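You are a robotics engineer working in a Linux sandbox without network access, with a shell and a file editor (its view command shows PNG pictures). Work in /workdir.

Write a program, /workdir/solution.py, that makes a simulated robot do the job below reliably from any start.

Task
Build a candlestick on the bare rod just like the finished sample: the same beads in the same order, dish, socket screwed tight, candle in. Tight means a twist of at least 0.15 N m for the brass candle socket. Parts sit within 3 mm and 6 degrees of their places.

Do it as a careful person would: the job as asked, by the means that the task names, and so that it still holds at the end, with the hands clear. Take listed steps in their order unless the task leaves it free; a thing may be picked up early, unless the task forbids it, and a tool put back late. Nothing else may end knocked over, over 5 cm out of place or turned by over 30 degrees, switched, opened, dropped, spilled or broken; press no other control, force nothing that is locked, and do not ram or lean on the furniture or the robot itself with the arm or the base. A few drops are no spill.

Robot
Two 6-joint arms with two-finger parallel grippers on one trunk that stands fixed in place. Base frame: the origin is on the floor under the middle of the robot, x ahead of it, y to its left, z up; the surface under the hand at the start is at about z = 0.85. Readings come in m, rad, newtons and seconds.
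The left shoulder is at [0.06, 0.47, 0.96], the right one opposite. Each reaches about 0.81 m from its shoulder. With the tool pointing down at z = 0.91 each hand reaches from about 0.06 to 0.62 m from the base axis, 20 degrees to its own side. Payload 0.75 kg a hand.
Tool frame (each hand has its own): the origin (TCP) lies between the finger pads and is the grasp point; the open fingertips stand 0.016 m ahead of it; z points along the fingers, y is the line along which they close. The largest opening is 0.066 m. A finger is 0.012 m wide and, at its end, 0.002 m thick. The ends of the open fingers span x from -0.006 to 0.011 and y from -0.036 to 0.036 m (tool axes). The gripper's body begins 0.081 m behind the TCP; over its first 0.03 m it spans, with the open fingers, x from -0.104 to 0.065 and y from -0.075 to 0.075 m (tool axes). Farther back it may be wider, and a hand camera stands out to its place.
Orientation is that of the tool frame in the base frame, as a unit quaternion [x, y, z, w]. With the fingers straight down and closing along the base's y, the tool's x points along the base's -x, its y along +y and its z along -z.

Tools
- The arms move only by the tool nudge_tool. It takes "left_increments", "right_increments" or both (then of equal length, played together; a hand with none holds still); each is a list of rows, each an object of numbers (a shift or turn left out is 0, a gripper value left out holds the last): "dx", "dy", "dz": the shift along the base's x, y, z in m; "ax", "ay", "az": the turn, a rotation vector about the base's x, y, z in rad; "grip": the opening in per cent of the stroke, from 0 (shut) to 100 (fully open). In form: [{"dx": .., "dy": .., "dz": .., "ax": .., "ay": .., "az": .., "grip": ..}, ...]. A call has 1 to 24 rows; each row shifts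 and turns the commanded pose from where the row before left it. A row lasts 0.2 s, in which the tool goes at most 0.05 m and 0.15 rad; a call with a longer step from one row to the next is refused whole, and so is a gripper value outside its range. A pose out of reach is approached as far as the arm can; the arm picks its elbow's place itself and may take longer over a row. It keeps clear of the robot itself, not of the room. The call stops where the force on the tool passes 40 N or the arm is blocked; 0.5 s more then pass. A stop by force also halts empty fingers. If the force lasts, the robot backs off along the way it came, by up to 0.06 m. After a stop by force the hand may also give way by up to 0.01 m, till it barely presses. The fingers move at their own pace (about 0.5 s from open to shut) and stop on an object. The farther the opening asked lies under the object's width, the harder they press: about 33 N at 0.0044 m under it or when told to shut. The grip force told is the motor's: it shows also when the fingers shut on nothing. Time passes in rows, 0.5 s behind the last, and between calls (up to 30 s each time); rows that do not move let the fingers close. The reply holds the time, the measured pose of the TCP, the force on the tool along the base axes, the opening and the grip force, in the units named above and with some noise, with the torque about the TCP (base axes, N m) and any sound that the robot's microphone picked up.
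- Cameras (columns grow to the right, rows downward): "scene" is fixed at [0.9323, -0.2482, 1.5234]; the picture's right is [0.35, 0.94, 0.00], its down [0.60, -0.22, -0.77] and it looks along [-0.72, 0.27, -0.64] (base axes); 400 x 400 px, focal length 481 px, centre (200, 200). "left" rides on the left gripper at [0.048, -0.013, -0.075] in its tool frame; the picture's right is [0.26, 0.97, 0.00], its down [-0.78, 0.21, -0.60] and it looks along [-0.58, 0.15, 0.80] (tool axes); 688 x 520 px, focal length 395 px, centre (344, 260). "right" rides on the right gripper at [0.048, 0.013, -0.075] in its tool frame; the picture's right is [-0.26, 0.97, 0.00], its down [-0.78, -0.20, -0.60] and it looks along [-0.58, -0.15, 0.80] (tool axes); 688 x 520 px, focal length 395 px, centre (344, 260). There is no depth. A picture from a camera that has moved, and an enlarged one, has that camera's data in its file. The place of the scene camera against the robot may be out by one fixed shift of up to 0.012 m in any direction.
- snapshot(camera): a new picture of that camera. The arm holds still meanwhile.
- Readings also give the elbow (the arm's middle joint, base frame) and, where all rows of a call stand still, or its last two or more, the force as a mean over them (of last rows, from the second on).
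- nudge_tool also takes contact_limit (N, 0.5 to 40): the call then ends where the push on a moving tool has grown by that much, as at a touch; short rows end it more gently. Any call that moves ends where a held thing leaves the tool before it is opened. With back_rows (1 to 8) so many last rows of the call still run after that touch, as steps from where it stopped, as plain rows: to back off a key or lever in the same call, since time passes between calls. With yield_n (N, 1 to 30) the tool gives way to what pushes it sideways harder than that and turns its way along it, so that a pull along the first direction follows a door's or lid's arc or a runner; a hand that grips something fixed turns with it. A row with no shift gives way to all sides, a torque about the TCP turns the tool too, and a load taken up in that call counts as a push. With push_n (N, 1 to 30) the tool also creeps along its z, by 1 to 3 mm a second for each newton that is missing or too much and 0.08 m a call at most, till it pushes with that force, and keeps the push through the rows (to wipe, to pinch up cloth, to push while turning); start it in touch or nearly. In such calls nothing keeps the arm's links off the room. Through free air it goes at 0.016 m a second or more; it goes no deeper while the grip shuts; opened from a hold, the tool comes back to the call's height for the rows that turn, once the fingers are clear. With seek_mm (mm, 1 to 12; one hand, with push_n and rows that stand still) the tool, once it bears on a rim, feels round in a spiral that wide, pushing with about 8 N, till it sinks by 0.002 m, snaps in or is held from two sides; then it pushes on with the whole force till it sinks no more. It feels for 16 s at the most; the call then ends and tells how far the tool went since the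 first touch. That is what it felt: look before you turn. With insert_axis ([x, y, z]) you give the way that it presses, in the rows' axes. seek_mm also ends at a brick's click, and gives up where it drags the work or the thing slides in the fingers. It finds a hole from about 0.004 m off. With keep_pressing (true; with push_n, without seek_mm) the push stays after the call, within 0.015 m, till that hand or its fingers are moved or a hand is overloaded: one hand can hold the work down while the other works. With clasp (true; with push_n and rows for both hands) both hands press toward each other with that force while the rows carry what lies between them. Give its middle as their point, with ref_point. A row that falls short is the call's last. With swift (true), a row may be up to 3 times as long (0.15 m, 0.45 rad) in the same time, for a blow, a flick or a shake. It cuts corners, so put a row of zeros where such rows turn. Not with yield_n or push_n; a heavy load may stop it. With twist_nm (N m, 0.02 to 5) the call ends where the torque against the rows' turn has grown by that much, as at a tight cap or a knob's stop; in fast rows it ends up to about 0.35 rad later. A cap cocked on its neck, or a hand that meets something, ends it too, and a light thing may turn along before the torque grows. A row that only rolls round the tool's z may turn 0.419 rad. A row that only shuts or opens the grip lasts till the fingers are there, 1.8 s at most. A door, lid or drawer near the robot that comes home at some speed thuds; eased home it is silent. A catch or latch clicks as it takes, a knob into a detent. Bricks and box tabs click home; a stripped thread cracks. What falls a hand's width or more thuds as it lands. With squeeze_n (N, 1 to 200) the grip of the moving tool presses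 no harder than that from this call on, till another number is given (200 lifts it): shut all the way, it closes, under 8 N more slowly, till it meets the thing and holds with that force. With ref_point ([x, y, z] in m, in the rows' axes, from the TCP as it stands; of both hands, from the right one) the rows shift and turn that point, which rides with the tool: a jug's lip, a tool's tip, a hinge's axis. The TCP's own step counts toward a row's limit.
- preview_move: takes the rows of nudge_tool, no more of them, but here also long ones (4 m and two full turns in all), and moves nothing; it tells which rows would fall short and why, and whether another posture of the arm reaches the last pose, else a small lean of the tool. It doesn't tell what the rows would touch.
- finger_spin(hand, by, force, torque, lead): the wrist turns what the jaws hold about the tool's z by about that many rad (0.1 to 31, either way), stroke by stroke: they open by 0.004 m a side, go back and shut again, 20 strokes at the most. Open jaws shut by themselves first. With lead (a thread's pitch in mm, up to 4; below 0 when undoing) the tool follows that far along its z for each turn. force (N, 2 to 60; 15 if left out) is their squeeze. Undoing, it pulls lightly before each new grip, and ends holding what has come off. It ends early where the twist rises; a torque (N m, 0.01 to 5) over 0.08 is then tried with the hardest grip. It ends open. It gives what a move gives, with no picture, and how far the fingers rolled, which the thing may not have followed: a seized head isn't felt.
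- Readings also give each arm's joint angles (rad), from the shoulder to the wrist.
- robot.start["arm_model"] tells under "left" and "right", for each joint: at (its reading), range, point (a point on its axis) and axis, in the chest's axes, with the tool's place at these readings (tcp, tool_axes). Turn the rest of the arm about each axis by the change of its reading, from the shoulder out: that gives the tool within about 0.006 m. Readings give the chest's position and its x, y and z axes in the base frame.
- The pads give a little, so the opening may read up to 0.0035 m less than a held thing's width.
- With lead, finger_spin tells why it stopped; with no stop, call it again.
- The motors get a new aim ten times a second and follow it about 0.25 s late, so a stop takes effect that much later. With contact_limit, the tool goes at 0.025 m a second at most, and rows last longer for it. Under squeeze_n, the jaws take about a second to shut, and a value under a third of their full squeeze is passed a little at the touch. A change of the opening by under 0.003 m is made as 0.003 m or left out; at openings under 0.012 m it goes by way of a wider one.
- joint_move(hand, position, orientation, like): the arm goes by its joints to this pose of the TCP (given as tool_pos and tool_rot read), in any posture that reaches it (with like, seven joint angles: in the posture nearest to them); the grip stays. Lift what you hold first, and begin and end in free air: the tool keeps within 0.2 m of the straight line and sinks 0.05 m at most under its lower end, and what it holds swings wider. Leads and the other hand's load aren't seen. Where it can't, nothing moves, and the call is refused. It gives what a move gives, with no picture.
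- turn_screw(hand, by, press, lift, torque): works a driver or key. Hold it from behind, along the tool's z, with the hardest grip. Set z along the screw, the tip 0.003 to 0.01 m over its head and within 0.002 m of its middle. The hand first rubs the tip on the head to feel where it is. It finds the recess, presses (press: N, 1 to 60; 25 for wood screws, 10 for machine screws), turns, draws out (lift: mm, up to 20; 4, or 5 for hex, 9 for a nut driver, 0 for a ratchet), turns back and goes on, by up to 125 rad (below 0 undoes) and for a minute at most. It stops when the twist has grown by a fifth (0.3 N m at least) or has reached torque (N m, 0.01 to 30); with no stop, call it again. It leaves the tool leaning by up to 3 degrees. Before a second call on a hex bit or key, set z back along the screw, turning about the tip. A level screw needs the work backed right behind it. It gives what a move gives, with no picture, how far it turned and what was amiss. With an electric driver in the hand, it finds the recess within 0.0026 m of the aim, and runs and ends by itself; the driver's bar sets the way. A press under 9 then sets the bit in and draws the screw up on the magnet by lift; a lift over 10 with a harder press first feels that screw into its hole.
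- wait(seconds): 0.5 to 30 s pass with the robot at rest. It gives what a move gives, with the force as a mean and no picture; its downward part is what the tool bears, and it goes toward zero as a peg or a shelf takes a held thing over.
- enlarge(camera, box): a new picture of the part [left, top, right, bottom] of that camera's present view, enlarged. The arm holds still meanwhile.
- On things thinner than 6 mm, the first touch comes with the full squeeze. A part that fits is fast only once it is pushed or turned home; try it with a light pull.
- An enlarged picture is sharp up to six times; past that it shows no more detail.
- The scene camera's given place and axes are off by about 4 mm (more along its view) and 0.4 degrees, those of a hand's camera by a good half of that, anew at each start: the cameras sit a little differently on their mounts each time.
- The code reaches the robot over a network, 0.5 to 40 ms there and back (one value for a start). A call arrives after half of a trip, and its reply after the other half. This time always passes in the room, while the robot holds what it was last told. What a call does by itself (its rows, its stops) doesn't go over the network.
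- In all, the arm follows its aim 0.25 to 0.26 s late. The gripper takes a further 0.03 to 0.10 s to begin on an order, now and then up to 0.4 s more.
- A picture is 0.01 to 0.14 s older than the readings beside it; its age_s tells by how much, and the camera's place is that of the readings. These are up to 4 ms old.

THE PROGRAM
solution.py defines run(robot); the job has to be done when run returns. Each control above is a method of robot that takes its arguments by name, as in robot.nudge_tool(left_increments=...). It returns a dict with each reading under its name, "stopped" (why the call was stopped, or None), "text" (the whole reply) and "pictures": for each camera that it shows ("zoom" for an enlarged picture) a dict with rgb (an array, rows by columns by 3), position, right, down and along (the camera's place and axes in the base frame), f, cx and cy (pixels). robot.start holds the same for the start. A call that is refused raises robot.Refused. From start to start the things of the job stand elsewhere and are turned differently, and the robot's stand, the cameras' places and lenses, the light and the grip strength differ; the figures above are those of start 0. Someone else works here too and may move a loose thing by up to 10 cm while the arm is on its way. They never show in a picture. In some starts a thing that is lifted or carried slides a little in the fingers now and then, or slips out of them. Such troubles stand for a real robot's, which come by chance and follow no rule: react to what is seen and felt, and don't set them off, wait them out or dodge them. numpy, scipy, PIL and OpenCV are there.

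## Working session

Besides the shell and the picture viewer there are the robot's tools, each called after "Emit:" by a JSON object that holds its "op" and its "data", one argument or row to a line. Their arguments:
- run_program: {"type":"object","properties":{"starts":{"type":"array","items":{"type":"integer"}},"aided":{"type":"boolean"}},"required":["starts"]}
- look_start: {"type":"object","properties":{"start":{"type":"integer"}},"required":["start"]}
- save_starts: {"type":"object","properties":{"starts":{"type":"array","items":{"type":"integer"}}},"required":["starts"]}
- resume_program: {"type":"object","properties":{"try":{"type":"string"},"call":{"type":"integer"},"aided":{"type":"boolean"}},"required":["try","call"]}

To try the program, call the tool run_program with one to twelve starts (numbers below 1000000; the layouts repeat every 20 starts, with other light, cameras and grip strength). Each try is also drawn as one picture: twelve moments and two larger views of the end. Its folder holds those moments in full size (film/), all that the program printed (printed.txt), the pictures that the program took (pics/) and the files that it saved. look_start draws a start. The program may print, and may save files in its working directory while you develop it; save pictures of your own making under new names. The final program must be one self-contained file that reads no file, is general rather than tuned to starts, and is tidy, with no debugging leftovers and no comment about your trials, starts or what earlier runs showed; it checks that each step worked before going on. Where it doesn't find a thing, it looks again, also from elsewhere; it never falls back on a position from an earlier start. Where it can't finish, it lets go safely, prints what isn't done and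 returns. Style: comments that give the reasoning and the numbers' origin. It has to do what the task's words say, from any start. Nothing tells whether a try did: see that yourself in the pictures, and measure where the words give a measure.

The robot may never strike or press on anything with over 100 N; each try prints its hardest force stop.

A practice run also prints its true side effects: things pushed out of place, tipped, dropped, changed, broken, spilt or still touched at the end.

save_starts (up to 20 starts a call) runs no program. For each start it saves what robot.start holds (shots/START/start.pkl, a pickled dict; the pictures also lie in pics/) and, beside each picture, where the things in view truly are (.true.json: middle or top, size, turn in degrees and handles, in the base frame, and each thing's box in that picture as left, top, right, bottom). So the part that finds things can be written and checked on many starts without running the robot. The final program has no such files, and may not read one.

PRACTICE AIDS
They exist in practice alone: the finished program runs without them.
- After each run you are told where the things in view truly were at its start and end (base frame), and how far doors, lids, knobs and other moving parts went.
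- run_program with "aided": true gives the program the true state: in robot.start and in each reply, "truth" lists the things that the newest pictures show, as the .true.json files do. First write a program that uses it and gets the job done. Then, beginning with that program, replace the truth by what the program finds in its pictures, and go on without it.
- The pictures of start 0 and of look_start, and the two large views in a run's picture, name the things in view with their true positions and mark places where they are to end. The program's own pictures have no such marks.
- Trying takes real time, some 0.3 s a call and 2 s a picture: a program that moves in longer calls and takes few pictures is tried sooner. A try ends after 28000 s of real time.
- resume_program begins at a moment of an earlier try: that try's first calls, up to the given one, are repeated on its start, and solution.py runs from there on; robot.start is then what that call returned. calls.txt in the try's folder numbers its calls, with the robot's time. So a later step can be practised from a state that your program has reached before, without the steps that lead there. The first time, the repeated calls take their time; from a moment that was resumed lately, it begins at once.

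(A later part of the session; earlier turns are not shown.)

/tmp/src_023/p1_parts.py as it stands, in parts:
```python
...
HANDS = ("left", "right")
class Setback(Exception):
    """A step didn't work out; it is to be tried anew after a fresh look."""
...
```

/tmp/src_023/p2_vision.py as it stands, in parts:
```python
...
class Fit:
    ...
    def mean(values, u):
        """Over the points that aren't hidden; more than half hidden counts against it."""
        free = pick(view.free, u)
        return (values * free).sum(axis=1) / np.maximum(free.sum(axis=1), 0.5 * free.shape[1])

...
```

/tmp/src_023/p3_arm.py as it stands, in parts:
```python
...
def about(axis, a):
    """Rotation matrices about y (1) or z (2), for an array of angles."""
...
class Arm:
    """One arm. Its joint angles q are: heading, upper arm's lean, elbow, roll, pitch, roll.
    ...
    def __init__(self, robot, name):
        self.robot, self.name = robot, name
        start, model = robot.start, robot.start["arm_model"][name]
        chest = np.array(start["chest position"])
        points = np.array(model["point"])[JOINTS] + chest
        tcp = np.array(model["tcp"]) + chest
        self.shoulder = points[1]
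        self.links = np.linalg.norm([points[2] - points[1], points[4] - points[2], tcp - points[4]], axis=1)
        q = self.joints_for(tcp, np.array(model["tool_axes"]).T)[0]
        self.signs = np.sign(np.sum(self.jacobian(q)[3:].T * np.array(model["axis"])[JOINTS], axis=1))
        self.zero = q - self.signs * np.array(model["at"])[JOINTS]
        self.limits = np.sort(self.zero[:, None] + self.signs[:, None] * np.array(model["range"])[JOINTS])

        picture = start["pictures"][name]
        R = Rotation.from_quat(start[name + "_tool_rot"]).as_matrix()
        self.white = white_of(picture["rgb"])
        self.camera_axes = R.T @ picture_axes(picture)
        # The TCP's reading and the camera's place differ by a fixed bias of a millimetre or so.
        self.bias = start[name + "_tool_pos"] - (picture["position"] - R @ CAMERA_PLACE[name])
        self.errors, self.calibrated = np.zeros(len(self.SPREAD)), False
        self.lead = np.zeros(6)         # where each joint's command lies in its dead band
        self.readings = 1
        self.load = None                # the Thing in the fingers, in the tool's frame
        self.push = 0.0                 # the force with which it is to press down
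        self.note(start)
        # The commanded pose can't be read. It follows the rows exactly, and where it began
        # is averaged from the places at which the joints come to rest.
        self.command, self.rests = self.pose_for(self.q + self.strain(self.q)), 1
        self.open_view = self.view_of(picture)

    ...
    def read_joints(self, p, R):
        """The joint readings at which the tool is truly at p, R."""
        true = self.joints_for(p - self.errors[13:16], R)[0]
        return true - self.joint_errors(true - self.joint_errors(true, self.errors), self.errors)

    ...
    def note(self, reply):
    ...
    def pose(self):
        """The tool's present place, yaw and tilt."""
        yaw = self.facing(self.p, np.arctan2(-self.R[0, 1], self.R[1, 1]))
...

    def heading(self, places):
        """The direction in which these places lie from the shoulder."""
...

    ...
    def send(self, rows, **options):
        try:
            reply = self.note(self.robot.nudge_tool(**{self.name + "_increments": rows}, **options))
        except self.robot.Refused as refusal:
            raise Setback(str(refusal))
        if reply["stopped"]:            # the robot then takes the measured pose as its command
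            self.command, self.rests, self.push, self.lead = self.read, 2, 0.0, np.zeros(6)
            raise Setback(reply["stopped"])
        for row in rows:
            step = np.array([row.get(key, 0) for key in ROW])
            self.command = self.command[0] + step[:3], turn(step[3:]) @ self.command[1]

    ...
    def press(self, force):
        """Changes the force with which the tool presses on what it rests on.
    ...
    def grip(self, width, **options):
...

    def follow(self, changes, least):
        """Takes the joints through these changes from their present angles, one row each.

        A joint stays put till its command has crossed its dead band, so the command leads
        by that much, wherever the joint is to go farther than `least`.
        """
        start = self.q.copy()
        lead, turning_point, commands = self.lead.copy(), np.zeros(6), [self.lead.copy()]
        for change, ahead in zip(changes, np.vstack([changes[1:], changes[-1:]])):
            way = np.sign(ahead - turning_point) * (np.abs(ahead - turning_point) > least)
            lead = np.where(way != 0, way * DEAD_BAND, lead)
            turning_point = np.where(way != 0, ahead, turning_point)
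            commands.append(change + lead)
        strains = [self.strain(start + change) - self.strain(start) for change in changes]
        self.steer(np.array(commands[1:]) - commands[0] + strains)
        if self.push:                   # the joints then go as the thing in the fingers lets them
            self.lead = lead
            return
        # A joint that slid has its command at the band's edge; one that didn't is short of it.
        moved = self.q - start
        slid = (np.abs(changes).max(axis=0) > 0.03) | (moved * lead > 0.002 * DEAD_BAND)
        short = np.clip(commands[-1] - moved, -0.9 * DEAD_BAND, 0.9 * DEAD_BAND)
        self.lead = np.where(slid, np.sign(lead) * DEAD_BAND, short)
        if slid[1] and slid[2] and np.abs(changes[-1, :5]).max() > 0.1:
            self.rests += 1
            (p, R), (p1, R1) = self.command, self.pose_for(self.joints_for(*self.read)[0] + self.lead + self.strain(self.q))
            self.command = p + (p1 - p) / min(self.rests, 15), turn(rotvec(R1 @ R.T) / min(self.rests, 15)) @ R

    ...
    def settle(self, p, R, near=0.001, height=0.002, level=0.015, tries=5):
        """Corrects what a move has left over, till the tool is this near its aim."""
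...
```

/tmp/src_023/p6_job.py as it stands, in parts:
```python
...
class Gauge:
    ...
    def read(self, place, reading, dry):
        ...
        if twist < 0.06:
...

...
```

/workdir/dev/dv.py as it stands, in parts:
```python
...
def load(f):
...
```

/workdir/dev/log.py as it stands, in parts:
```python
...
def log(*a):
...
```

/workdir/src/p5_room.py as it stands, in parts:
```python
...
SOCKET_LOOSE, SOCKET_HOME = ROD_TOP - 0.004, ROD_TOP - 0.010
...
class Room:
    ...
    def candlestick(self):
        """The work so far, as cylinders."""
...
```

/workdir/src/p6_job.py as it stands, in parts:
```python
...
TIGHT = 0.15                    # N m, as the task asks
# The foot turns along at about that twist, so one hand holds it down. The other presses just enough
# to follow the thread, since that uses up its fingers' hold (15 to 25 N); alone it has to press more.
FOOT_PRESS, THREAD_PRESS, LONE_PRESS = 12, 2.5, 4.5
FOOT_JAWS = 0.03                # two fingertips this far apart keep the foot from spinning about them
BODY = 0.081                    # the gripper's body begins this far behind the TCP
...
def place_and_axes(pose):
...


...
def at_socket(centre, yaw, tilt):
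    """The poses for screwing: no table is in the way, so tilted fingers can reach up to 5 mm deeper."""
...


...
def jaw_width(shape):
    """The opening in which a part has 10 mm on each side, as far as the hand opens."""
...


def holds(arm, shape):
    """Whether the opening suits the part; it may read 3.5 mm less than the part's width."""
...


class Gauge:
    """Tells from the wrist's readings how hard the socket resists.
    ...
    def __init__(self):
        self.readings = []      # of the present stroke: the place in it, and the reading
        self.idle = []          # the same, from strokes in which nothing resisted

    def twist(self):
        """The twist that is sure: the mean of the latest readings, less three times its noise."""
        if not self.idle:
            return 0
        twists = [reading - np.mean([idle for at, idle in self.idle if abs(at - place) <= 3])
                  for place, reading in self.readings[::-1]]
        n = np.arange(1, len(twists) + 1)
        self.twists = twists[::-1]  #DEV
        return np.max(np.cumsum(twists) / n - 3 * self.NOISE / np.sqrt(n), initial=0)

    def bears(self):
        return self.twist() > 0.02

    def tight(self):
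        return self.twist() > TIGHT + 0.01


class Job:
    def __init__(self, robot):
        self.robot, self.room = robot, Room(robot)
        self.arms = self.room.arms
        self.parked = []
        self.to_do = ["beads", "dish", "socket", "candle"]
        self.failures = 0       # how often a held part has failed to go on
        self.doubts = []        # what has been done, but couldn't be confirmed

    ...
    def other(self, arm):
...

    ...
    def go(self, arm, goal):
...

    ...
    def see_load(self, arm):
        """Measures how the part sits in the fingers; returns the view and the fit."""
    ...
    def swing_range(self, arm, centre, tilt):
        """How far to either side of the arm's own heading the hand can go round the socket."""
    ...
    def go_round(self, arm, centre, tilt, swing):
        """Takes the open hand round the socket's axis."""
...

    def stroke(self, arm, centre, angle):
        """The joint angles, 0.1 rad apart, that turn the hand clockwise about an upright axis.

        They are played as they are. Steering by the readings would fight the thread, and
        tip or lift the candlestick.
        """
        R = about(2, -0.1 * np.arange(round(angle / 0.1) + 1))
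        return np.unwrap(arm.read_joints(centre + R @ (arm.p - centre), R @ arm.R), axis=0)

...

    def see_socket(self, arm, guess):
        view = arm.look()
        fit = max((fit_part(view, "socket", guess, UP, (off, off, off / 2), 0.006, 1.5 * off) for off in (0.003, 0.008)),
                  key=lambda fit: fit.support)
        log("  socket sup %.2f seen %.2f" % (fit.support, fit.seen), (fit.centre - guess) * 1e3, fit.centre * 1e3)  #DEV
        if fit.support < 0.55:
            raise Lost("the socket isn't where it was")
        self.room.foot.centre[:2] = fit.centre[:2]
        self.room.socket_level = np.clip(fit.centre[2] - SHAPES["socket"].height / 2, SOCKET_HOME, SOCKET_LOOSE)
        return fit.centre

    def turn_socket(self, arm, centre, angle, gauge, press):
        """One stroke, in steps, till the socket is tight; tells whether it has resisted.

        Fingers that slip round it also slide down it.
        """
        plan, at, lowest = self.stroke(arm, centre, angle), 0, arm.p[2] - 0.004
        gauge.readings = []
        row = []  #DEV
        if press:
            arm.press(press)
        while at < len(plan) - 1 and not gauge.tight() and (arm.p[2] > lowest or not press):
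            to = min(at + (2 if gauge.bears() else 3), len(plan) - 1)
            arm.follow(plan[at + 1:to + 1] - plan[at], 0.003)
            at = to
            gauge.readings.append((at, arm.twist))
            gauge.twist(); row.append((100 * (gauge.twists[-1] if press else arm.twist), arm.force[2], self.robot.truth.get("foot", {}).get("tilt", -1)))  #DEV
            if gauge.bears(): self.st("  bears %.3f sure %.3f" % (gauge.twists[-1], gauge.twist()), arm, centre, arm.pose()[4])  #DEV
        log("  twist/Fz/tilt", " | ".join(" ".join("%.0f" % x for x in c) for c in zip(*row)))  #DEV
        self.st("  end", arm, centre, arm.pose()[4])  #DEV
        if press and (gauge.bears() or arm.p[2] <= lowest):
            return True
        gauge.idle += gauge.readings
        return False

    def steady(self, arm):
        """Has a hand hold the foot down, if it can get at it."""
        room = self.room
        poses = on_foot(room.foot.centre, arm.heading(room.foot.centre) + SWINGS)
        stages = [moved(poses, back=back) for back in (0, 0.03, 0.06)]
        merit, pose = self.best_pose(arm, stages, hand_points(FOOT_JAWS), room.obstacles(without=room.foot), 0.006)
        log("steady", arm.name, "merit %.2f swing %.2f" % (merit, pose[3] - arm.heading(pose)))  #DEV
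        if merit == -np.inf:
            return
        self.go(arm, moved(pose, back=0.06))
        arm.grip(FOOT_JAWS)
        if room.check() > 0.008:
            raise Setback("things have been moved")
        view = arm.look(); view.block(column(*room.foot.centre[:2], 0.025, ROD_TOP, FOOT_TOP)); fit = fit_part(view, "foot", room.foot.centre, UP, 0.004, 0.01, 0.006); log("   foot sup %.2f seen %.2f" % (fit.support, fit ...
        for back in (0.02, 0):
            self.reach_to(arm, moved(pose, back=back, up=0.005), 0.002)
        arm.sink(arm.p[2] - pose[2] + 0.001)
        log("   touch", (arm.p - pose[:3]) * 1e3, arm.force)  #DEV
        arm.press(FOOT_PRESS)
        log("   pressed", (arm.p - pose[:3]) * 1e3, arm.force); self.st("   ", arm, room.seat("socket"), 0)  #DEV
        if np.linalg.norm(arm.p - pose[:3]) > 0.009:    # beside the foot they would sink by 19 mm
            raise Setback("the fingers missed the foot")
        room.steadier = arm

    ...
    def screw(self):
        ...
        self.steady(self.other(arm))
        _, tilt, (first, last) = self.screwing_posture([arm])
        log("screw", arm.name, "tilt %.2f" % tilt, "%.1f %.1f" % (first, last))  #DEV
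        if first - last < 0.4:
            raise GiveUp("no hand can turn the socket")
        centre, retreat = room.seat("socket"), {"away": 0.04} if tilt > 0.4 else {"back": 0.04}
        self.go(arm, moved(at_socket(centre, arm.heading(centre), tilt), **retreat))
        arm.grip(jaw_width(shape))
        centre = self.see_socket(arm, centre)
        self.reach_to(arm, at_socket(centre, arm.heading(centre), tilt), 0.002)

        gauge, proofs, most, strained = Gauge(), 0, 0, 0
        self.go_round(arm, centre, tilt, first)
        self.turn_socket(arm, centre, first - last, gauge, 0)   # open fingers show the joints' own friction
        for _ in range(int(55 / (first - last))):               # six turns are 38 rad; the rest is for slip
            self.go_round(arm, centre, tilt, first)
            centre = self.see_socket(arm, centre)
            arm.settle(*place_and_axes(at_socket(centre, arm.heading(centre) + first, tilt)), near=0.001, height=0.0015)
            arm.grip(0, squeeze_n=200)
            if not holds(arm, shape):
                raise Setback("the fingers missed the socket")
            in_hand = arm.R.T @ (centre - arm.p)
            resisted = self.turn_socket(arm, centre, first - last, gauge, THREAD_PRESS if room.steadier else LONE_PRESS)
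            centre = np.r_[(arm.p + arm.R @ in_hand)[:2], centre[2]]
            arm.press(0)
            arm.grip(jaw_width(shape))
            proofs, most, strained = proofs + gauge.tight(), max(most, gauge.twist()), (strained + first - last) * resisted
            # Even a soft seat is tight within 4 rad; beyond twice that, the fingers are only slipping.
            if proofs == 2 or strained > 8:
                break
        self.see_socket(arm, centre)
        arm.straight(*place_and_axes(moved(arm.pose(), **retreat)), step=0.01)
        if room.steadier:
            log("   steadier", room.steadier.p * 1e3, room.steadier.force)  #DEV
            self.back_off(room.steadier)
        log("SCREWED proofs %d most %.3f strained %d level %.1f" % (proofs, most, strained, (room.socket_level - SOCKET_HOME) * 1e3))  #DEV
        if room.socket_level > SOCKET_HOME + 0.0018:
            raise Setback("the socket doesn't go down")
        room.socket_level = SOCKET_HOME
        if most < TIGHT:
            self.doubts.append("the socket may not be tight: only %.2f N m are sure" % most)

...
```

```bash
cd /workdir; cp -r src /tmp/src_025; python3 - <<'E'
import re
p='src/p6_job.py'; s=open(p).read()
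def rep(a,b):
    global s
    assert s.count(a)==1,(a,s.count(a)); s=s.replace(a,b)
def between(a,b,new):
    global s
    i=s.index(a); j=s.index(b,i); s=s[:i]+new+s[j:]
rep('''# The foot turns along at about that twist, so one hand holds it down. The other presses just enough
# to follow the thread, since that uses up its fingers' hold (15 to 25 N); alone it has to press more.
FOOT_PRESS, THREAD_PRESS, LONE_PRESS = 12, 2.5, 4.5
''','''# The foot turns along at about that twist, so one hand holds it down (N). The other presses only to
# follow the thread, since that uses up its fingers' hold (11 to 18 N); alone it has to press more.
FOOT_PRESS, THREAD_PRESS, LONE_PRESS = 10, 2.5, 4
''')
rep("if abs(at - place) <= 3])","if abs(at - place) < 0.4])")
rep("# of the present stroke: the place in it, and the reading","# of the present stroke: the angle in it, and the reading")
between('    def stroke(self','    def see_socket','''    def stroke(self, arm, centre, angles):
        """The joint angles that turn the hand clockwise by these angles about an upright axis.

        They are played as they are. Steering by the readings would fight the thread, and
        tip or lift the candlestick. An upright hand only rolls, so that no other joint jolts it.
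        """
        R = about(2, -angles)
        plan = np.unwrap(arm.read_joints(centre + R @ (arm.p - centre), R @ arm.R), axis=0)
        return plan if abs(arm.pose()[4]) > 0.07 else np.outer(angles, np.eye(6)[5])

    def start_thread(self, arm, touching):
        """A first part of a turn, so that the socket is caught before it is let go."""
        centre = arm.p + arm.R @ arm.load.centre
        angle = arm.pose()[3] - arm.heading(centre) - self.swing_range(arm, centre, arm.pose()[4])[1]
        plan = self.stroke(arm, centre, np.arange(0, max(angle, 0.1) + 0.05, 0.1))
        arm.press(THREAD_PRESS)
        arm.follow(plan[1:] - plan[0], 0.003, bound=True)
        depth = touching[2] - self.see_load(arm)[1].centre[2]       # it may have slid in the fingers instead
        log("   socket depth %.1f" % (depth * 1e3), "turned %.1f" % angle, arm.force)  #DEV
        arm.press(0)
        if depth < 0.002:
            raise Setback("the thread doesn't take")
        self.room.socket_level = SOCKET_LOOSE

''')
between('    def turn_socket','    def steady','''    def turn_socket(self, arm, centre, angle, step, gauge, enough):
        """One stroke, with a reading after each step, till `enough()`; tells whether the socket has resisted.

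        Fingers that slip round it soon slide down it or roll off it, and would drag it along.
        """
        angles = np.linspace(0, angle, 3 * round(angle / step) + 1)     # three rows a step
        plan, width, height = self.stroke(arm, centre, angles), arm.width, arm.p[2]
        gauge.readings = []
        row = []  #DEV
        for at in range(3, len(plan), 3):
            arm.follow(plan[at - 2:at + 1] - plan[at - 3], step / 100, bound=True)
            gauge.readings.append((angles[at], arm.twist))
            slipped = arm.width < width - 0.0006 or (arm.push > 0 and arm.p[2] < height - 0.004)
            gauge.twist(); row.append((100 * (gauge.twists[-1] if gauge.idle else arm.twist), arm.force[2]))  #DEV
            if slipped or enough():
                break
        log("  twist/Fz", " | ".join(" ".join("%.0f" % x for x in c) for c in zip(*row)), "sure %.3f" % gauge.twist(), "slipped" * bool(slipped))  #DEV
        self.st("  end", arm, centre, arm.pose()[4])  #DEV
        return slipped or gauge.most() > gauge.BEARS

''')
between('        gauge, proofs, most, strained','        self.see_socket(arm, centre)\n        arm.straight','''        gauge, proofs, most, strained = Gauge(), 0, 0, 0
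        self.go_round(arm, centre, tilt, first)
        self.turn_socket(arm, centre, first - last, 0.3, gauge, bool)   # open fingers show the joints' own friction
        for _ in range(int(50 / (first - last)) + 12):                  # six turns are 38 rad; the rest is for slip
            if not strained:
                gauge.idle += gauge.readings
            self.go_round(arm, centre, tilt, first)
            centre = self.see_socket(arm, centre)
            arm.settle(*place_and_axes(at_socket(centre, arm.heading(centre) + first, tilt)), near=0.001, height=0.0015)
            arm.grip(0, squeeze_n=200)
            if not holds(arm, shape):
                raise Setback("the fingers missed the socket")
            in_hand = arm.R.T @ (centre - arm.p)
            if not (strained and room.steadier):
                arm.press(THREAD_PRESS if room.steadier else LONE_PRESS)
            if strained:        # the last half radian: slowly, with many readings, and with all of the fingers' hold
                resisted = self.turn_socket(arm, centre, min(0.5, first - last), 0.04, gauge, gauge.tight)
            else:
                resisted = self.turn_socket(arm, centre, first - last, 0.3, gauge, gauge.bears)
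            centre = np.r_[(arm.p + arm.R @ in_hand)[:2], centre[2]]
            if arm.push:
                arm.press(0)
            arm.grip(jaw_width(shape))
            proofs, most, strained = proofs + gauge.tight(), max(most, gauge.most()), (strained + 1) * resisted
            # The seat is tight within 1 rad of its first resistance; weak fingers get there by many new grips.
            if proofs == 2 or strained > 10:
                break
''')
between('    def twist(self):\n','class Job','''    def twist(self):
        """The twist that is sure: the best mean of a run of readings, less three times its noise."""
        if not self.idle:
            return 0
        twists = [reading - np.mean([idle for at, idle in self.idle if abs(at - place) < 0.5])
                  for place, reading in self.readings]
        self.twists = twists  #DEV
        return max(np.mean(twists[i:j]) - 3 * self.NOISE / np.sqrt(j - i)
                   for i, j in itertools.combinations(range(len(twists) + 1), 2))

    def bears(self):
        return self.twist() > 0.02

    def tight(self):
        return self.twist() > TIGHT + 0.01


''')
s=s.replace("gauge.most() > gauge.BEARS","gauge.bears()").replace("gauge.most()","gauge.twist()")
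rep('''        self.turn_socket(arm, centre, first - last, 0.3, gauge, bool)   # open fingers show the joints' own friction
        for _ in range(int(50 / (first - last)) + 12):                  # six turns are 38 rad; the rest is for slip
''','''        self.turn_socket(arm, centre, first - last, 0.3, gauge, gauge.bears)    # open fingers show the joints' friction
        for _ in range(int(50 / (first - last)) + 12):      # six turns are 38 rad; the rest is for slip
''')
open(p,'w').write(s)

p='src/p3_arm.py'; s=open(p).read()
rep('def follow(self, changes, least):','def follow(self, changes, least, bound=False):')
rep('''        by that much, wherever the joint is to go farther than `least`.
''','''        by that much, wherever the joint is to go farther than `least`. A `bound` hand goes
        as the thing in its fingers lets it, so its readings tell nothing of the bands.
''')
rep('''        if self.push:                   # the joints then go as the thing in the fingers lets them
''','''        if bound:
''')
rep('''        if reply["stopped"]:            # the robot then takes the measured pose as its command
            self.command, self.rests, self.push, self.lead = self.read, 2, 0.0, np.zeros(6)
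''','''        if reply["stopped"]:            # the robot then takes both measured poses as its commands
            for arm in (self, self.other):
                arm.note(reply)
                arm.command, arm.rests, arm.push, arm.lead = arm.read, 2, 0.0, np.zeros(6)
''')
rep('''        self.robot, self.name = robot, name
''','''        self.robot, self.name, self.other = robot, name, None
''')
open(p,'w').write(s)
E
grep -n "self.other(\|def other" src/*.py dev/p?.py | cut -c1-140; grep -n "self.arms = " src/*.py; python3 - <<'E'
import sys; sys.path.insert(0,'/workdir/dev')
E
cat src/p5_room.py
```

```text
src/p6_job.py:145:    def other(self, arm):
src/p6_job.py:159:        if self.other(arm) is not self.room.steadier:
src/p6_job.py:160:            self.park(self.other(arm))
src/p6_job.py:631:        self.steady(self.other(arm))
src/p6_job.py:689:            self.park(self.other(arm))
src/p5_room.py:237:        self.arms = [Arm(robot, name) for name in HANDS]
src/p6_job.py:137:        self.arms = self.room.arms
# ----------------------------------------------------------------------------------------
# The room: what stands where, and the calibration of arms and cameras against it.
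# ----------------------------------------------------------------------------------------

FOOT_TOP = TABLE + SHAPES["foot"].height
ROD_TOP = TABLE + 0.1778
ROD_RADIUS = 0.003
STACK_TOP = TABLE + 0.164       # the beads fill the rod up to here; the rest is for dish and socket
SAMPLE_TOP = TABLE + 0.262
# The socket drops 4 mm on to the rod before its thread takes; six turns of 1 mm seat it.
SOCKET_LOOSE, SOCKET_HOME = ROD_TOP - 0.004, ROD_TOP - 0.010
CANDLE_DEPTH = 0.018            # the sample's candle stands this deep in its socket
LOOSE = BEADS + ("candle", "socket", "dish")


class Overview:
    """The fixed camera."""

    # Its errors as described: the shift against the robot (m), and the turn (rad).
    SPREAD = np.array([0.008] * 3 + [0.006] * 3)

    def __init__(self, robot):
        self.robot, self.picture = robot, robot.start["pictures"]["scene"]
        self.white = white_of(self.picture["rgb"])
        self.read = np.array(self.picture["position"]), picture_axes(self.picture)
        self.errors, self.calibrated = np.zeros(6), False

    def camera_pose(self, t, R, errors=None):
        errors = self.errors if errors is None else errors
        return t + errors[:3], turn(errors[3:]) @ R

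    def look(self):
        return View(self.robot.snapshot(camera="scene")["pictures"]["scene"], self, self.read)

    def look_at(self, points):
        box = box_around(self.picture, *self.camera_pose(*self.read), points)
        return View(self.robot.enlarge(camera="scene", box=box)["pictures"]["zoom"], self, self.read)


class Thing:
    """Something that rests on the table, as last seen."""

    def __init__(self, kind, centre, axis=UP):
        self.kind, self.shape, self.centre, self.axis = kind, SHAPES[kind], np.array(centre), axis
        # Before it is measured: it rests on the table, but the candle may stand in its block.
        self.guess = np.r_[centre[:2], self.shape.rest(axis)]
        self.doubt = [0.1, 0.1, 0.005 if kind == "candle" else 0.0001]

    def upright(self):
        return self.axis is UP

    def points(self):
        return circles(self.shape.profile, self.centre, self.axis, 16).reshape(-1, 3)

    def cylinder(self):
        points = self.points()
        radius = np.linalg.norm(points[:, :2] - self.centre[:2], axis=1).max()
        return (*self.centre[:2], radius, points[:, 2].max())


def column(x, y, radius, top, bottom=TABLE):
    """The corners of an upright cylinder."""
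    return circles([(radius, bottom), (radius, top)], np.array([x, y, 0]), UP, 16).reshape(-1, 3)


def in_work_area(centres):
    """Where a hand could get at a thing."""
    x, y = centres[..., 0], centres[..., 1]
    return (x > 0.15) & (x < 0.72) & (np.abs(y) < 0.62)


def near(centre, radius):
    return lambda centres: np.linalg.norm(centres[..., :2] - centre[:2], axis=-1) < radius


def toppled_axes(shape):
    """Ways in which a part may lie after a fall, 30 degrees apart. Flat parts drop on a face."""
    leans = (np.pi / 2, 1.1, 0.65) if shape is BALL else (np.pi / 2,) if shape.height > shape.radius else ()
    return [np.r_[np.sin(lean) * np.cos(a), np.sin(lean) * np.sin(a), np.cos(lean)]
            for lean in leans for a in np.arange(12) * np.pi / 6]


def search(view, kind, allowed, count=3, axis=UP):
    """Fits of a part at the likeliest places, each with a merit from 0 to 1, the best first.

    With a calibrated camera the part has to rest on the table, which tests its size.
    """
    fits, shape = [], SHAPES[kind]
    lean = 0.004 if axis is UP else 0.25 if shape is BALL else (0.01, 0.01, 0.25)
    raised = kind == "candle" and axis is UP        # it may stand in its block
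    for centre, _ in candidates(view, kind, allowed, count, axis):
        if view.camera.calibrated:
            fit = fit_part(view, kind, centre, axis, (0.02, 0.02, 0.005 if raised else 0.0015), lean, 0.003 if axis is UP else 0.006)
        else:
            fit = fit_part(view, kind, centre, axis, 0.02, 0.04, 0.006)
        inside, outside, _ = np.ravel(match(view, kind, fit.centre[None], fit.axis))
        fit.merit = fit.support * min(1, fit.seen / 0.5) * np.clip(1.5 * inside - 0.6 * outside * (kind not in GREY), 0, 1)
        if shape is BALL:               # its outline hardly tells which way up it is
            fit.merit *= 0.75 + 0.25 * fit.hole
        # Its direction is known far better than its distance, which the table's height gives.
        if not (view.camera.calibrated and raised):
            fit.centre = view.t + (fit.centre - view.t) * (centre[2] - view.t[2]) / (fit.centre[2] - view.t[2])
        if axis is UP:
            fit.axis = UP
        fits.append(fit)
    return sorted(fits, key=lambda fit: -fit.merit)


def along_axis(view, image, places, heights, sideways):
    """An image's values over places on the table, this far to the side of their axes (places x heights)."""
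    places = np.atleast_2d(places) * [1, 1, 0]
    side = np.cross(UP, unit((view.t - places) * [1, 1, 0]))
    return pick(image, view.project((places + sideways * side)[:, None] + np.asarray(heights)[:, None] * UP))


def rod_likeness(view, places, heights, beside):
    """How much each place looks like having a thin brass rod over it."""
    left, middle, right = (np.mean([along_axis(view, view.like("rod"), places, heights, d + e) for e in (-0.001, 0, 0.001)], axis=0)
                           for d in (-beside, 0, beside))
    return np.clip(middle - np.maximum(left, right), 0, 1).mean(axis=1)


def fit_rod(view, xy, bottom):
    """Fits the rod's bare part, from a height up; the fit's centre is the tip."""
    length = (ROD_TOP - bottom) / MM
    shape = Shape([(3, 0), (3, length - 1.2), (1.9, length)])
    tip = np.r_[xy[:2], ROD_TOP]
    shifts = np.arange(-0.008, 0.008, 0.0003)
    places = tip + shifts[:, None] * unit(np.cross(UP, tip - view.t))
    likeness = rod_likeness(view, places, np.linspace(bottom, ROD_TOP, 20), 0.0045)
    tip = places[np.argmax(np.convolve(likeness, np.ones(7), "same") * np.exp(-(shifts / 0.012) ** 2) - np.abs(shifts))]

    def edges_at(centre, axis, reach):
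        points, normals, sorts = model_edges(view, shape, centre - shape.height / 2 * axis, axis, inner=False)
        real = (centre - points) @ axis < shape.height - 0.0005     # its lower end is no edge
        return points[real], normals[real], sorts[real]

    return fit_edges(view, "rod", edges_at, tip, UP, [0.0015] * 3 + [0.006] * 3, 0.0022 * view.f / view.depth(tip))


def likely_feet(view, level, allowed):
    """Places where a grey disc lies under beads that reach up to `level`, and a bare rod above."""
    places = grid(np.arange(0.15, 0.72, 0.004), np.arange(-0.62, 0.62, 0.004), [(TABLE + FOOT_TOP) / 2])
    places = places[allowed(places)]
    heights = np.linspace(FOOT_TOP + 0.005, ROD_TOP - 0.02, 14)
    beaded, bare = heights[heights < level], heights[heights > level + 0.01]
    coloured = np.max([view.like(kind) for kind in BEADS if kind != "black"], axis=0)
    scores = np.zeros(len(places))
    for i in np.array_split(np.arange(len(places)), 4):
        if len(beaded):
            scores[i] += np.mean([along_axis(view, coloured, places[i], beaded, d) for d in (-0.012, 0, 0.012)], axis=0).sum(axis=1)
        if len(bare):
            scores[i] += rod_likeness(view, places[i], bare, 0.009) * len(bare)
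    best = np.argsort(-scores)[:1500]
    inside, _, contrast = match(view, "foot", places[best], blur=3)
    return peaks(places[best], scores[best] / len(heights) * inside * contrast, 0.03, 0.03, 3)


def read_beads(view, foot):
    """The beads on a candlestick from the bottom up, or None where they don't add up.

    Each colour is sought along the axis as the camera sees it. There is one loose bead of
    each colour, so the colours that show most clearly are taken till the rod is full.
    """
    slope = (view.t[2] - TABLE - 0.1) / flat(view.t - foot)
    # Seen from above, a bead's front covers the axis lower down than the bead sits.
    heights = np.arange(FOOT_TOP - 0.012 * slope, STACK_TOP - 0.028 * slope, 0.0005)
    found = []
    for kind in BEADS:
        like = np.mean([along_axis(view, view.like(kind), foot, heights, d)[0] for d in (-0.008, -0.004, 0.004, 0.008)], axis=0)
        like = np.convolve(like, np.ones(13) / 13, "same")          # over 6 mm, half the thinnest bead
        found.append((like.max(), heights[like > 0.9 * like.max()].mean() if like.max() else 0, kind))
    order, level = [], FOOT_TOP
    for clearness, height, kind in sorted(found, reverse=True):
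        if clearness > 0.2 and level < STACK_TOP - 0.004:
            order.append((height, kind))
            level += SHAPES[kind].height
    return [kind for _, kind in sorted(order)] if abs(level - STACK_TOP) < 0.004 else None


class Sighting:
    """The direction in which a camera saw a thing's middle."""

    def __init__(self, view, thing, fit):
        self.camera, self.read, self.thing = view.camera, view.read, thing
        local = (fit.centre - view.t) @ view.R
        self.bearing = local[:2] / local[2]
        # An outline gives its middle to a third of a pixel, and its model is good to 0.15 mm.
        self.doubt = np.hypot(0.3 / view.f, 0.00015 / local[2]) / (fit.support * fit.seen)


def calibrate(cameras, sightings):
    """Finds the errors of arms and cameras, and the things' places, that suit all sightings.

    Gauss-Newton steps, in which sightings that miss count ever less: they are mistakes, or
    the thing has been moved.
    """
    things = list(dict.fromkeys(s.thing for s in sightings))
    first = np.cumsum([0] + [len(camera.errors) for camera in cameras])
    spread = np.concatenate([camera.SPREAD for camera in cameras] + [thing.doubt for thing in things])
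    for width in (100, 25, 8, 3, 2, 2):
        known = np.concatenate([camera.errors for camera in cameras] + [thing.centre - thing.guess for thing in things])
        normal, pull = np.diag(spread ** -2.0), -known / spread ** 2
        for camera, column in zip(cameras, first):
            own = [s for s in sightings if s.camera is camera]
            if not own:
                continue
            read = [np.array(part) for part in zip(*(s.read for s in own))]
            centres, bearings, doubts = (np.array(part) for part in zip(*((s.thing.centre, s.bearing, [s.doubt]) for s in own)))

            def misses(change, shift):
                t, R = camera.camera_pose(*read, camera.errors + change)
                local = np.einsum("ni,nij->nj", centres + shift - t, R)
                return (local[:, :2] / local[:, 2:] - bearings) / doubts

            miss, slopes = misses(0, 0), np.zeros((len(own), 2, len(spread)))
            for i, change in enumerate(np.eye(len(camera.errors)) * 1e-5):
                slopes[:, :, column + i] = (misses(change, 0) - miss) / 1e-5
            places = first[-1] + 3 * np.array([things.index(s.thing) for s in own])
            for i, shift in enumerate(np.eye(3) * 1e-5):
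                slopes[np.arange(len(own)), :, places + i] = (misses(0, shift) - miss) / 1e-5
            weighted = slopes / (1 + np.sum(miss ** 2, axis=1) / width ** 2)[:, None, None]
            normal += weighted.reshape(-1, len(spread)).T @ slopes.reshape(-1, len(spread))
            pull -= weighted.reshape(-1, len(spread)).T @ miss.ravel()
            if width == 2: log_misses(camera, own, miss)  #DEV
        step = np.linalg.solve(normal, pull)
        for camera, change in zip(cameras, np.split(step, first[1:])):
            camera.errors = camera.errors + change
        for thing, shift in zip(things, step[first[-1]:].reshape(-1, 3)):
            thing.centre = thing.centre + shift


class Room:
    """What is known of the table, kept up to date from every picture."""

    def __init__(self, robot):
        self.arms = [Arm(robot, name) for name in HANDS]
        self.scene = Overview(robot)
        self.things = {}        # the loose parts on the table and the block, by kind
        self.cups = []
        self.foot = self.sample = None
        self.built = []         # the kinds on the rod, from the bottom up
        self.socket_level = SOCKET_LOOSE    # the height of the socket's bottom on the rod
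        self.steadier = None    # the arm that holds the foot down
        self.ground = None      # the outline of the places at which things were found
        self.sightings = []

    # --- what stands in the way

    def level(self):
        """The height on which the next bead comes to rest."""
        return FOOT_TOP + sum(SHAPES[kind].height for kind in self.built if kind in BEADS)

    def seat(self, kind):
        """Where the middle of the next part comes to rest."""
        bottom = {"socket": self.socket_level, "candle": self.top()[2] - CANDLE_DEPTH}.get(kind, self.level())
        return np.r_[self.foot.centre[:2], bottom + SHAPES[kind].height / 2]

    def top(self):
        """Where the next part goes on: the rod's tip, or the socket's mouth."""
        return np.r_[self.foot.centre[:2], self.socket_level + SHAPES["socket"].height if "socket" in self.built else ROD_TOP]

    def fit_top(self, view, guess):
        if "socket" in self.built:
            half = SHAPES["socket"].height / 2 * UP
            fit = fit_part(view, "socket", guess - half, UP, (0.004, 0.004, 0.002), 0.006, 0.005)
            fit.centre = fit.centre + half
            return fit
        return fit_rod(view, guess, max(ROD_TOP - 0.04, self.level() + 0.005))

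    def candlestick(self):
        """The work so far, as cylinders."""
        if self.foot is None:
            return []
        x, y = self.foot.centre[:2]
        parts = [self.foot.cylinder(), (x, y, ROD_RADIUS, ROD_TOP), (x, y, 0.025, self.level())]
        tops = {"dish": self.level() + 0.009, "socket": ROD_TOP + 0.032, "candle": SAMPLE_TOP}
        return parts + [(x, y, SHAPES[kind].radius, top) for kind, top in tops.items() if kind in self.built]

    def the_sample(self):
        if self.sample is None:
            return []
        x, y = self.sample.centre[:2]
        return [self.sample.cylinder(), (x, y, 0.028, ROD_TOP), (x, y, 0.014, SAMPLE_TOP)]

    def obstacles(self, without=None):
        others = [thing.cylinder() for thing in [*self.things.values(), *self.cups] if thing is not without]
        others += self.the_sample() + (skyline(self.steadier) if self.steadier else [])
        return others + ([] if without is self.foot else self.candlestick())

    def hide_arms(self, view):
        for arm in self.arms:
            for body in arm.bodies():
                view.block(body, view.f * (0.0015 if arm.calibrated else 0.006))
        view.keep()
        return view

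    def hide_known(self, view, kind, centre=None):
        """Leaves free only what can be this kind: what other things show is theirs.

        Where the part's place is known, things behind it can't hide it.
        """
        view.clear()
        bodies = [thing.points() for thing in [*self.things.values(), *self.cups] if thing.kind != kind]
        bodies += [column(*cylinder) for cylinder in self.the_sample() + self.candlestick()]
        for body in bodies:
            if centre is None or flat(body.mean(axis=0) - view.t) < flat(centre - view.t):
                view.block(body)
        return view

    # --- finding things

    def overview(self):
        return self.hide_arms(self.scene.look())

    def close_up(self, view, centre, radius, height):
        """The fixed camera's view enlarged about a place; a hand's view is near enough as it is."""
        if view.camera is not self.scene:
            view.clear()
            return view
        return self.hide_arms(self.scene.look_at(column(*centre[:2], radius + 0.022, centre[2] + 0.55 * height, centre[2] - 0.55 * height)))

    def find_foot(self, view, level, other=None, area=in_work_area):
        """The foot whose beads reach up to `level`, leaving out the other foot, or None."""
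        def allowed(places):
            return area(places) & (True if other is None else ~near(other.centre, 0.09)(places))

        view.clear()
        for centre, _ in likely_feet(view, level, allowed):
            close = self.close_up(view, centre, 0.057, SHAPES["foot"].height)
            close.block(column(*centre[:2], 0.02 if level > FOOT_TOP else ROD_RADIUS, ROD_TOP, FOOT_TOP))
            fits = search(close, "foot", near(centre, 0.035), 2)
            if fits: log("  find foot", fits[0].centre * 1e3, "merit %.2f" % fits[0].merit)  #DEV
            if fits and fits[0].merit > 0.3:
                return Thing("foot", fits[0].centre)
        return None

    def find_part(self, view, kind, fallen=False):
        """Tries the likeliest places of a view in close-ups; tells whether the part is found."""
        self.things.pop(kind, None)
        shape, best, least = SHAPES[kind], None, 0.35 if view.camera is self.scene else 0.5
        axes = toppled_axes(shape) if fallen else []
        self.hide_known(view, kind)
        places = [place for axis in [UP] + axes[:6] for place in candidates(view, kind, in_work_area, 3, axis)]
        for centre, _ in places and peaks(*map(np.array, zip(*places)), 1.5 * shape.radius, 0, 3):
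            close = self.hide_known(self.close_up(view, centre, 0.05 if axes else 1.1 * shape.radius, shape.height), kind, centre)
            for axis in [UP] + axes:
                for fit in search(close, kind, near(centre, 0.05 if axes else 0.02), 1, axis):
                    log("  find", kind, fit.centre * 1e3, fit.axis * 100, "merit %.2f" % fit.merit)  #DEV
                    merit = fit.merit if axis is UP else 1.5 * fit.merit - 0.55     # with so many guesses, some suit by chance
                    if merit > least:
                        best, least = (close, fit), merit
                if axis is UP and least > 0.85:
                    break
            if least > 0.8:
                break
        if best:
            self.record(kind, *best)
        return bool(best)

    def find_cups(self, view):
        self.cups = []
        self.hide_known(view, "cup")
        for _ in range(6):
            for centre, score in candidates(view, "cup", lambda centres: centres[:, 0] > 0.3, 1):
                if score > 0.3:
                    self.cups.append(Thing("cup", centre))
                    view.block(self.cups[-1].points(), 2)

    def record(self, kind, view, fit):
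        """Notes a sighting. A thing has been moved if it lies 3 mm and half a degree off that line of sight."""
        thing = self.things.get(kind)
        if thing and view.camera.calibrated:
            way = thing.centre - view.t
            if np.linalg.norm(np.cross(way, unit(fit.centre - view.t))) > 0.003 + 0.009 * np.linalg.norm(way):
                thing = None
        if thing is None:
            thing = self.things[kind] = Thing(kind, fit.centre, fit.axis)
        if not thing.upright():
            thing.centre, thing.axis = fit.centre, fit.axis
        elif fit.support > 0.6 and fit.seen > 0.55:
            self.sightings.append(Sighting(view, thing, fit))

    def survey(self):
        """Finds whatever isn't yet measured well, the things with the plainest colours first."""
        view, measured = self.overview(), {sighting.thing for sighting in self.sightings}
        self.find_cups(view)
        for kind in LOOSE:
            if self.things.get(kind) not in measured:
                self.find_part(view, kind)
        for centre, score in candidates(self.hide_known(view, "block"), "block", in_work_area, 1):
            self.things["block"] = Thing("block", centre)
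        self.ground = cv2.convexHull(np.float32([thing.centre[:2] for thing in [*self.things.values(), self.foot, self.sample]]))

    def follow_foot(self, view, foot, level, other):
        """A candlestick's foot: the same, unless the view shows that it has been moved."""
        view.clear()
        view.block(column(*foot.centre[:2], 0.025, ROD_TOP, FOOT_TOP))
        fit = fit_part(view, "foot", foot.centre, UP, (0.004, 0.004, 0.001), 0.002, 0.006)
        if fit.support < 0.85 or flat(fit.centre - foot.centre) > 0.002: log("  stands seen %.2f sup %.2f" % (fit.seen, fit.support), (fit.centre - foot.centre) * 1e3)  #DEV
        if fit.seen < 0.3 or (fit.support > 0.75 and flat(fit.centre - foot.centre) < 0.003):
            return foot
        found = self.find_foot(view, level, other, near(foot.centre, 0.13))      # it goes 0.1 m at most
        return found if found and flat(found.centre - foot.centre) > 0.003 else foot

    def check(self):
        """Finds anew what has left its place; returns how far the farthest thing has gone."""
        view, before = self.overview(), (self.sample, self.foot)
        self.sample = self.follow_foot(view, self.sample, STACK_TOP, self.foot)
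        self.foot = self.follow_foot(view, self.foot, self.level(), self.sample)
        moves = [flat(now.centre - then.centre) for now, then in zip((self.sample, self.foot), before)]
        for kind, thing in list(self.things.items()):
            if kind in LOOSE:
                self.hide_known(view, kind, thing.centre)
                fit = fit_part(view, kind, thing.centre, thing.axis, 0.001, 0.002, 0.005)
                inside = match(view, kind, thing.centre[None], thing.axis)[0][0]
                if inside < 0.35 and fit.seen > 0.3: log("  check", kind, "seen %.2f sup %.2f inside %.2f" % (fit.seen, fit.support, inside), (fit.centre - thing.centre) * 1e3)  #DEV
                if fit.seen > 0.6 and inside < 0.35:
                    found = self.find_part(view, kind, fallen=not thing.upright())
                    moves.append(flat(self.things[kind].centre - thing.centre) if found else np.inf)
        return max(moves)

    def shows_seated(self, view, kind):
        """Whether a view shows this part in its place on the candlestick."""
        shape, seat = SHAPES[kind], self.seat(kind)
        view = self.close_up(view, seat, shape.radius, shape.height)
        fit = fit_part(view, kind, seat, UP, 0.003, 0.02, 0.004)
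        inside, miss = match(view, kind, fit.centre[None], fit.axis)[0][0], fit.centre - seat
        log("   seated sup %.2f seen %.2f inside %.2f" % (fit.support, fit.seen, inside), miss * 1e3, "lean %.3f" % angle(fit.axis, UP))  #DEV
        return fit.seen > 0.5 and fit.support > 0.5 and inside > 0.35 and abs(miss[2]) < 0.003 and flat(miss) < 0.006

    # --- looking with the hands

    def observe(self, view, kinds):
        """Looks for known things in a hand's view, and improves the calibration by them.

        An arm that isn't calibrated yet may see them 60 mm off their places.
        """
        fits, rough = {}, not view.camera.calibrated
        for kind in kinds:
            thing = self.things.get(kind)
            if thing and view.shows(thing.centre, -60 * rough):
                if not rough:
                    self.hide_known(view, kind, thing.centre)
                for fit in search(view, kind, near(thing.centre, 0.06 if rough else 0.015), 1, thing.axis):
                    if fit.merit > 0.55:
                        self.record(kind, view, fit)
                        fits[kind] = fit
        calibrate([*self.arms, self.scene], self.sightings)
        for arm in self.arms:
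            arm.set_read(*arm.read)
        return fits
```

```bash
cd /workdir; python3 - <<'E'
p='src/p5_room.py'; s=open(p).read()
s=s.replace('''        self.arms = [Arm(robot, name) for name in HANDS]
''','''        self.arms = left, right = [Arm(robot, name) for name in HANDS]
        left.other, right.other = right, left
''')
open(p,'w').write(s)
p='src/p6_job.py'; s=open(p).read()
s=s.replace('''    def other(self, arm):
        return self.arms[1 - self.arms.index(arm)]

''','').replace('self.other(arm)','arm.other')
open(p,'w').write(s)
E
grep -n "other(" src/*.py dev/p?.py | head; dev/mk.sh dev/e16.py; sed -n '/^class Gauge/,/^class Job/p' src/p6_job.py; sed -n '/def screw(self)/,/the steps, and/p' src/p6_job.py
```

```text
dev/p2.py:13:    arm,t,r=job.screwing_posture(job.arms); o=job.other(arm)
class Gauge:
    """Tells from the wrist's readings how hard the socket resists.

    They hold the joints' friction, which is the same at the same place of each stroke.
    """

    NOISE = 0.028               # N m, the scatter of readings while nothing resists

    def __init__(self):
        self.readings = []      # of the present stroke: the angle in it, and the reading
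        self.idle = []          # the same, from strokes in which nothing resisted

    def twist(self):
        """The twist that is sure: the best mean of a run of readings, less three times its noise."""
        if not self.idle:
            return 0
        twists = [reading - np.mean([idle for at, idle in self.idle if abs(at - place) < 0.5])
                  for place, reading in self.readings]
        self.twists = twists  #DEV
        return max(np.mean(twists[i:j]) - 3 * self.NOISE / np.sqrt(j - i)
                   for i, j in itertools.combinations(range(len(twists) + 1), 2))

    def bears(self):
        return self.twist() > 0.02

    def tight(self):
        return self.twist() > TIGHT + 0.01


class Job:
    def screw(self):
        """Runs the socket down stroke by stroke, till it has resisted hard enough in two of them."""
        room, shape = self.room, SHAPES["socket"]
        arm = self.screwing_posture(self.arms)[0]
        self.steady(arm.other)
        _, tilt, (first, last) = self.screwing_posture([arm])
        log("screw", arm.name, "tilt %.2f" % tilt, "%.1f %.1f" % (first, last))  #DEV
        if first - last < 0.4:
            raise GiveUp("no hand can turn the socket")
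        centre, retreat = room.seat("socket"), {"away": 0.04} if tilt > 0.4 else {"back": 0.04}
        self.go(arm, moved(at_socket(centre, arm.heading(centre), tilt), **retreat))
        arm.grip(jaw_width(shape))
        centre = self.see_socket(arm, centre)
        self.reach_to(arm, at_socket(centre, arm.heading(centre), tilt), 0.002)

        gauge, proofs, most, strained = Gauge(), 0, 0, 0
        self.go_round(arm, centre, tilt, first)
        self.turn_socket(arm, centre, first - last, 0.3, gauge, gauge.bears)    # open fingers show the joints' friction
        for _ in range(int(50 / (first - last)) + 12):      # six turns are 38 rad; the rest is for slip
            if not strained:
                gauge.idle += gauge.readings
            self.go_round(arm, centre, tilt, first)
            centre = self.see_socket(arm, centre)
            arm.settle(*place_and_axes(at_socket(centre, arm.heading(centre) + first, tilt)), near=0.001, height=0.0015)
            arm.grip(0, squeeze_n=200)
            if not holds(arm, shape):
                raise Setback("the fingers missed the socket")
            in_hand = arm.R.T @ (centre - arm.p)
            if not (strained and room.steadier):
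                arm.press(THREAD_PRESS if room.steadier else LONE_PRESS)
            if strained:        # the last half radian: slowly, with many readings, and with all of the fingers' hold
                resisted = self.turn_socket(arm, centre, min(0.5, first - last), 0.04, gauge, gauge.tight)
            else:
                resisted = self.turn_socket(arm, centre, first - last, 0.3, gauge, gauge.bears)
            centre = np.r_[(arm.p + arm.R @ in_hand)[:2], centre[2]]
            if arm.push:
                arm.press(0)
            arm.grip(jaw_width(shape))
            proofs, most, strained = proofs + gauge.tight(), max(most, gauge.twist()), (strained + 1) * resisted
            # The seat is tight within 1 rad of its first resistance; weak fingers get there by many new grips.
            if proofs == 2 or strained > 10:
                break
        self.see_socket(arm, centre)
        arm.straight(*place_and_axes(moved(arm.pose(), **retreat)), step=0.01)
        if room.steadier:
            log("   steadier", room.steadier.p * 1e3, room.steadier.force)  #DEV
            self.back_off(room.steadier)
        log("SCREWED proofs %d most %.3f strained %d level %.1f" % (proofs, most, strained, (room.socket_level - SOCKET_HOME) * 1e3))  #DEV
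        if room.socket_level > SOCKET_HOME + 0.0018:
            raise Setback("the socket doesn't go down")
        room.socket_level = SOCKET_HOME
        if most < TIGHT:
            self.doubts.append("the socket may not be tight: only %.2f N m are sure" % most)

    # --- the steps, and what to do when one fails
```

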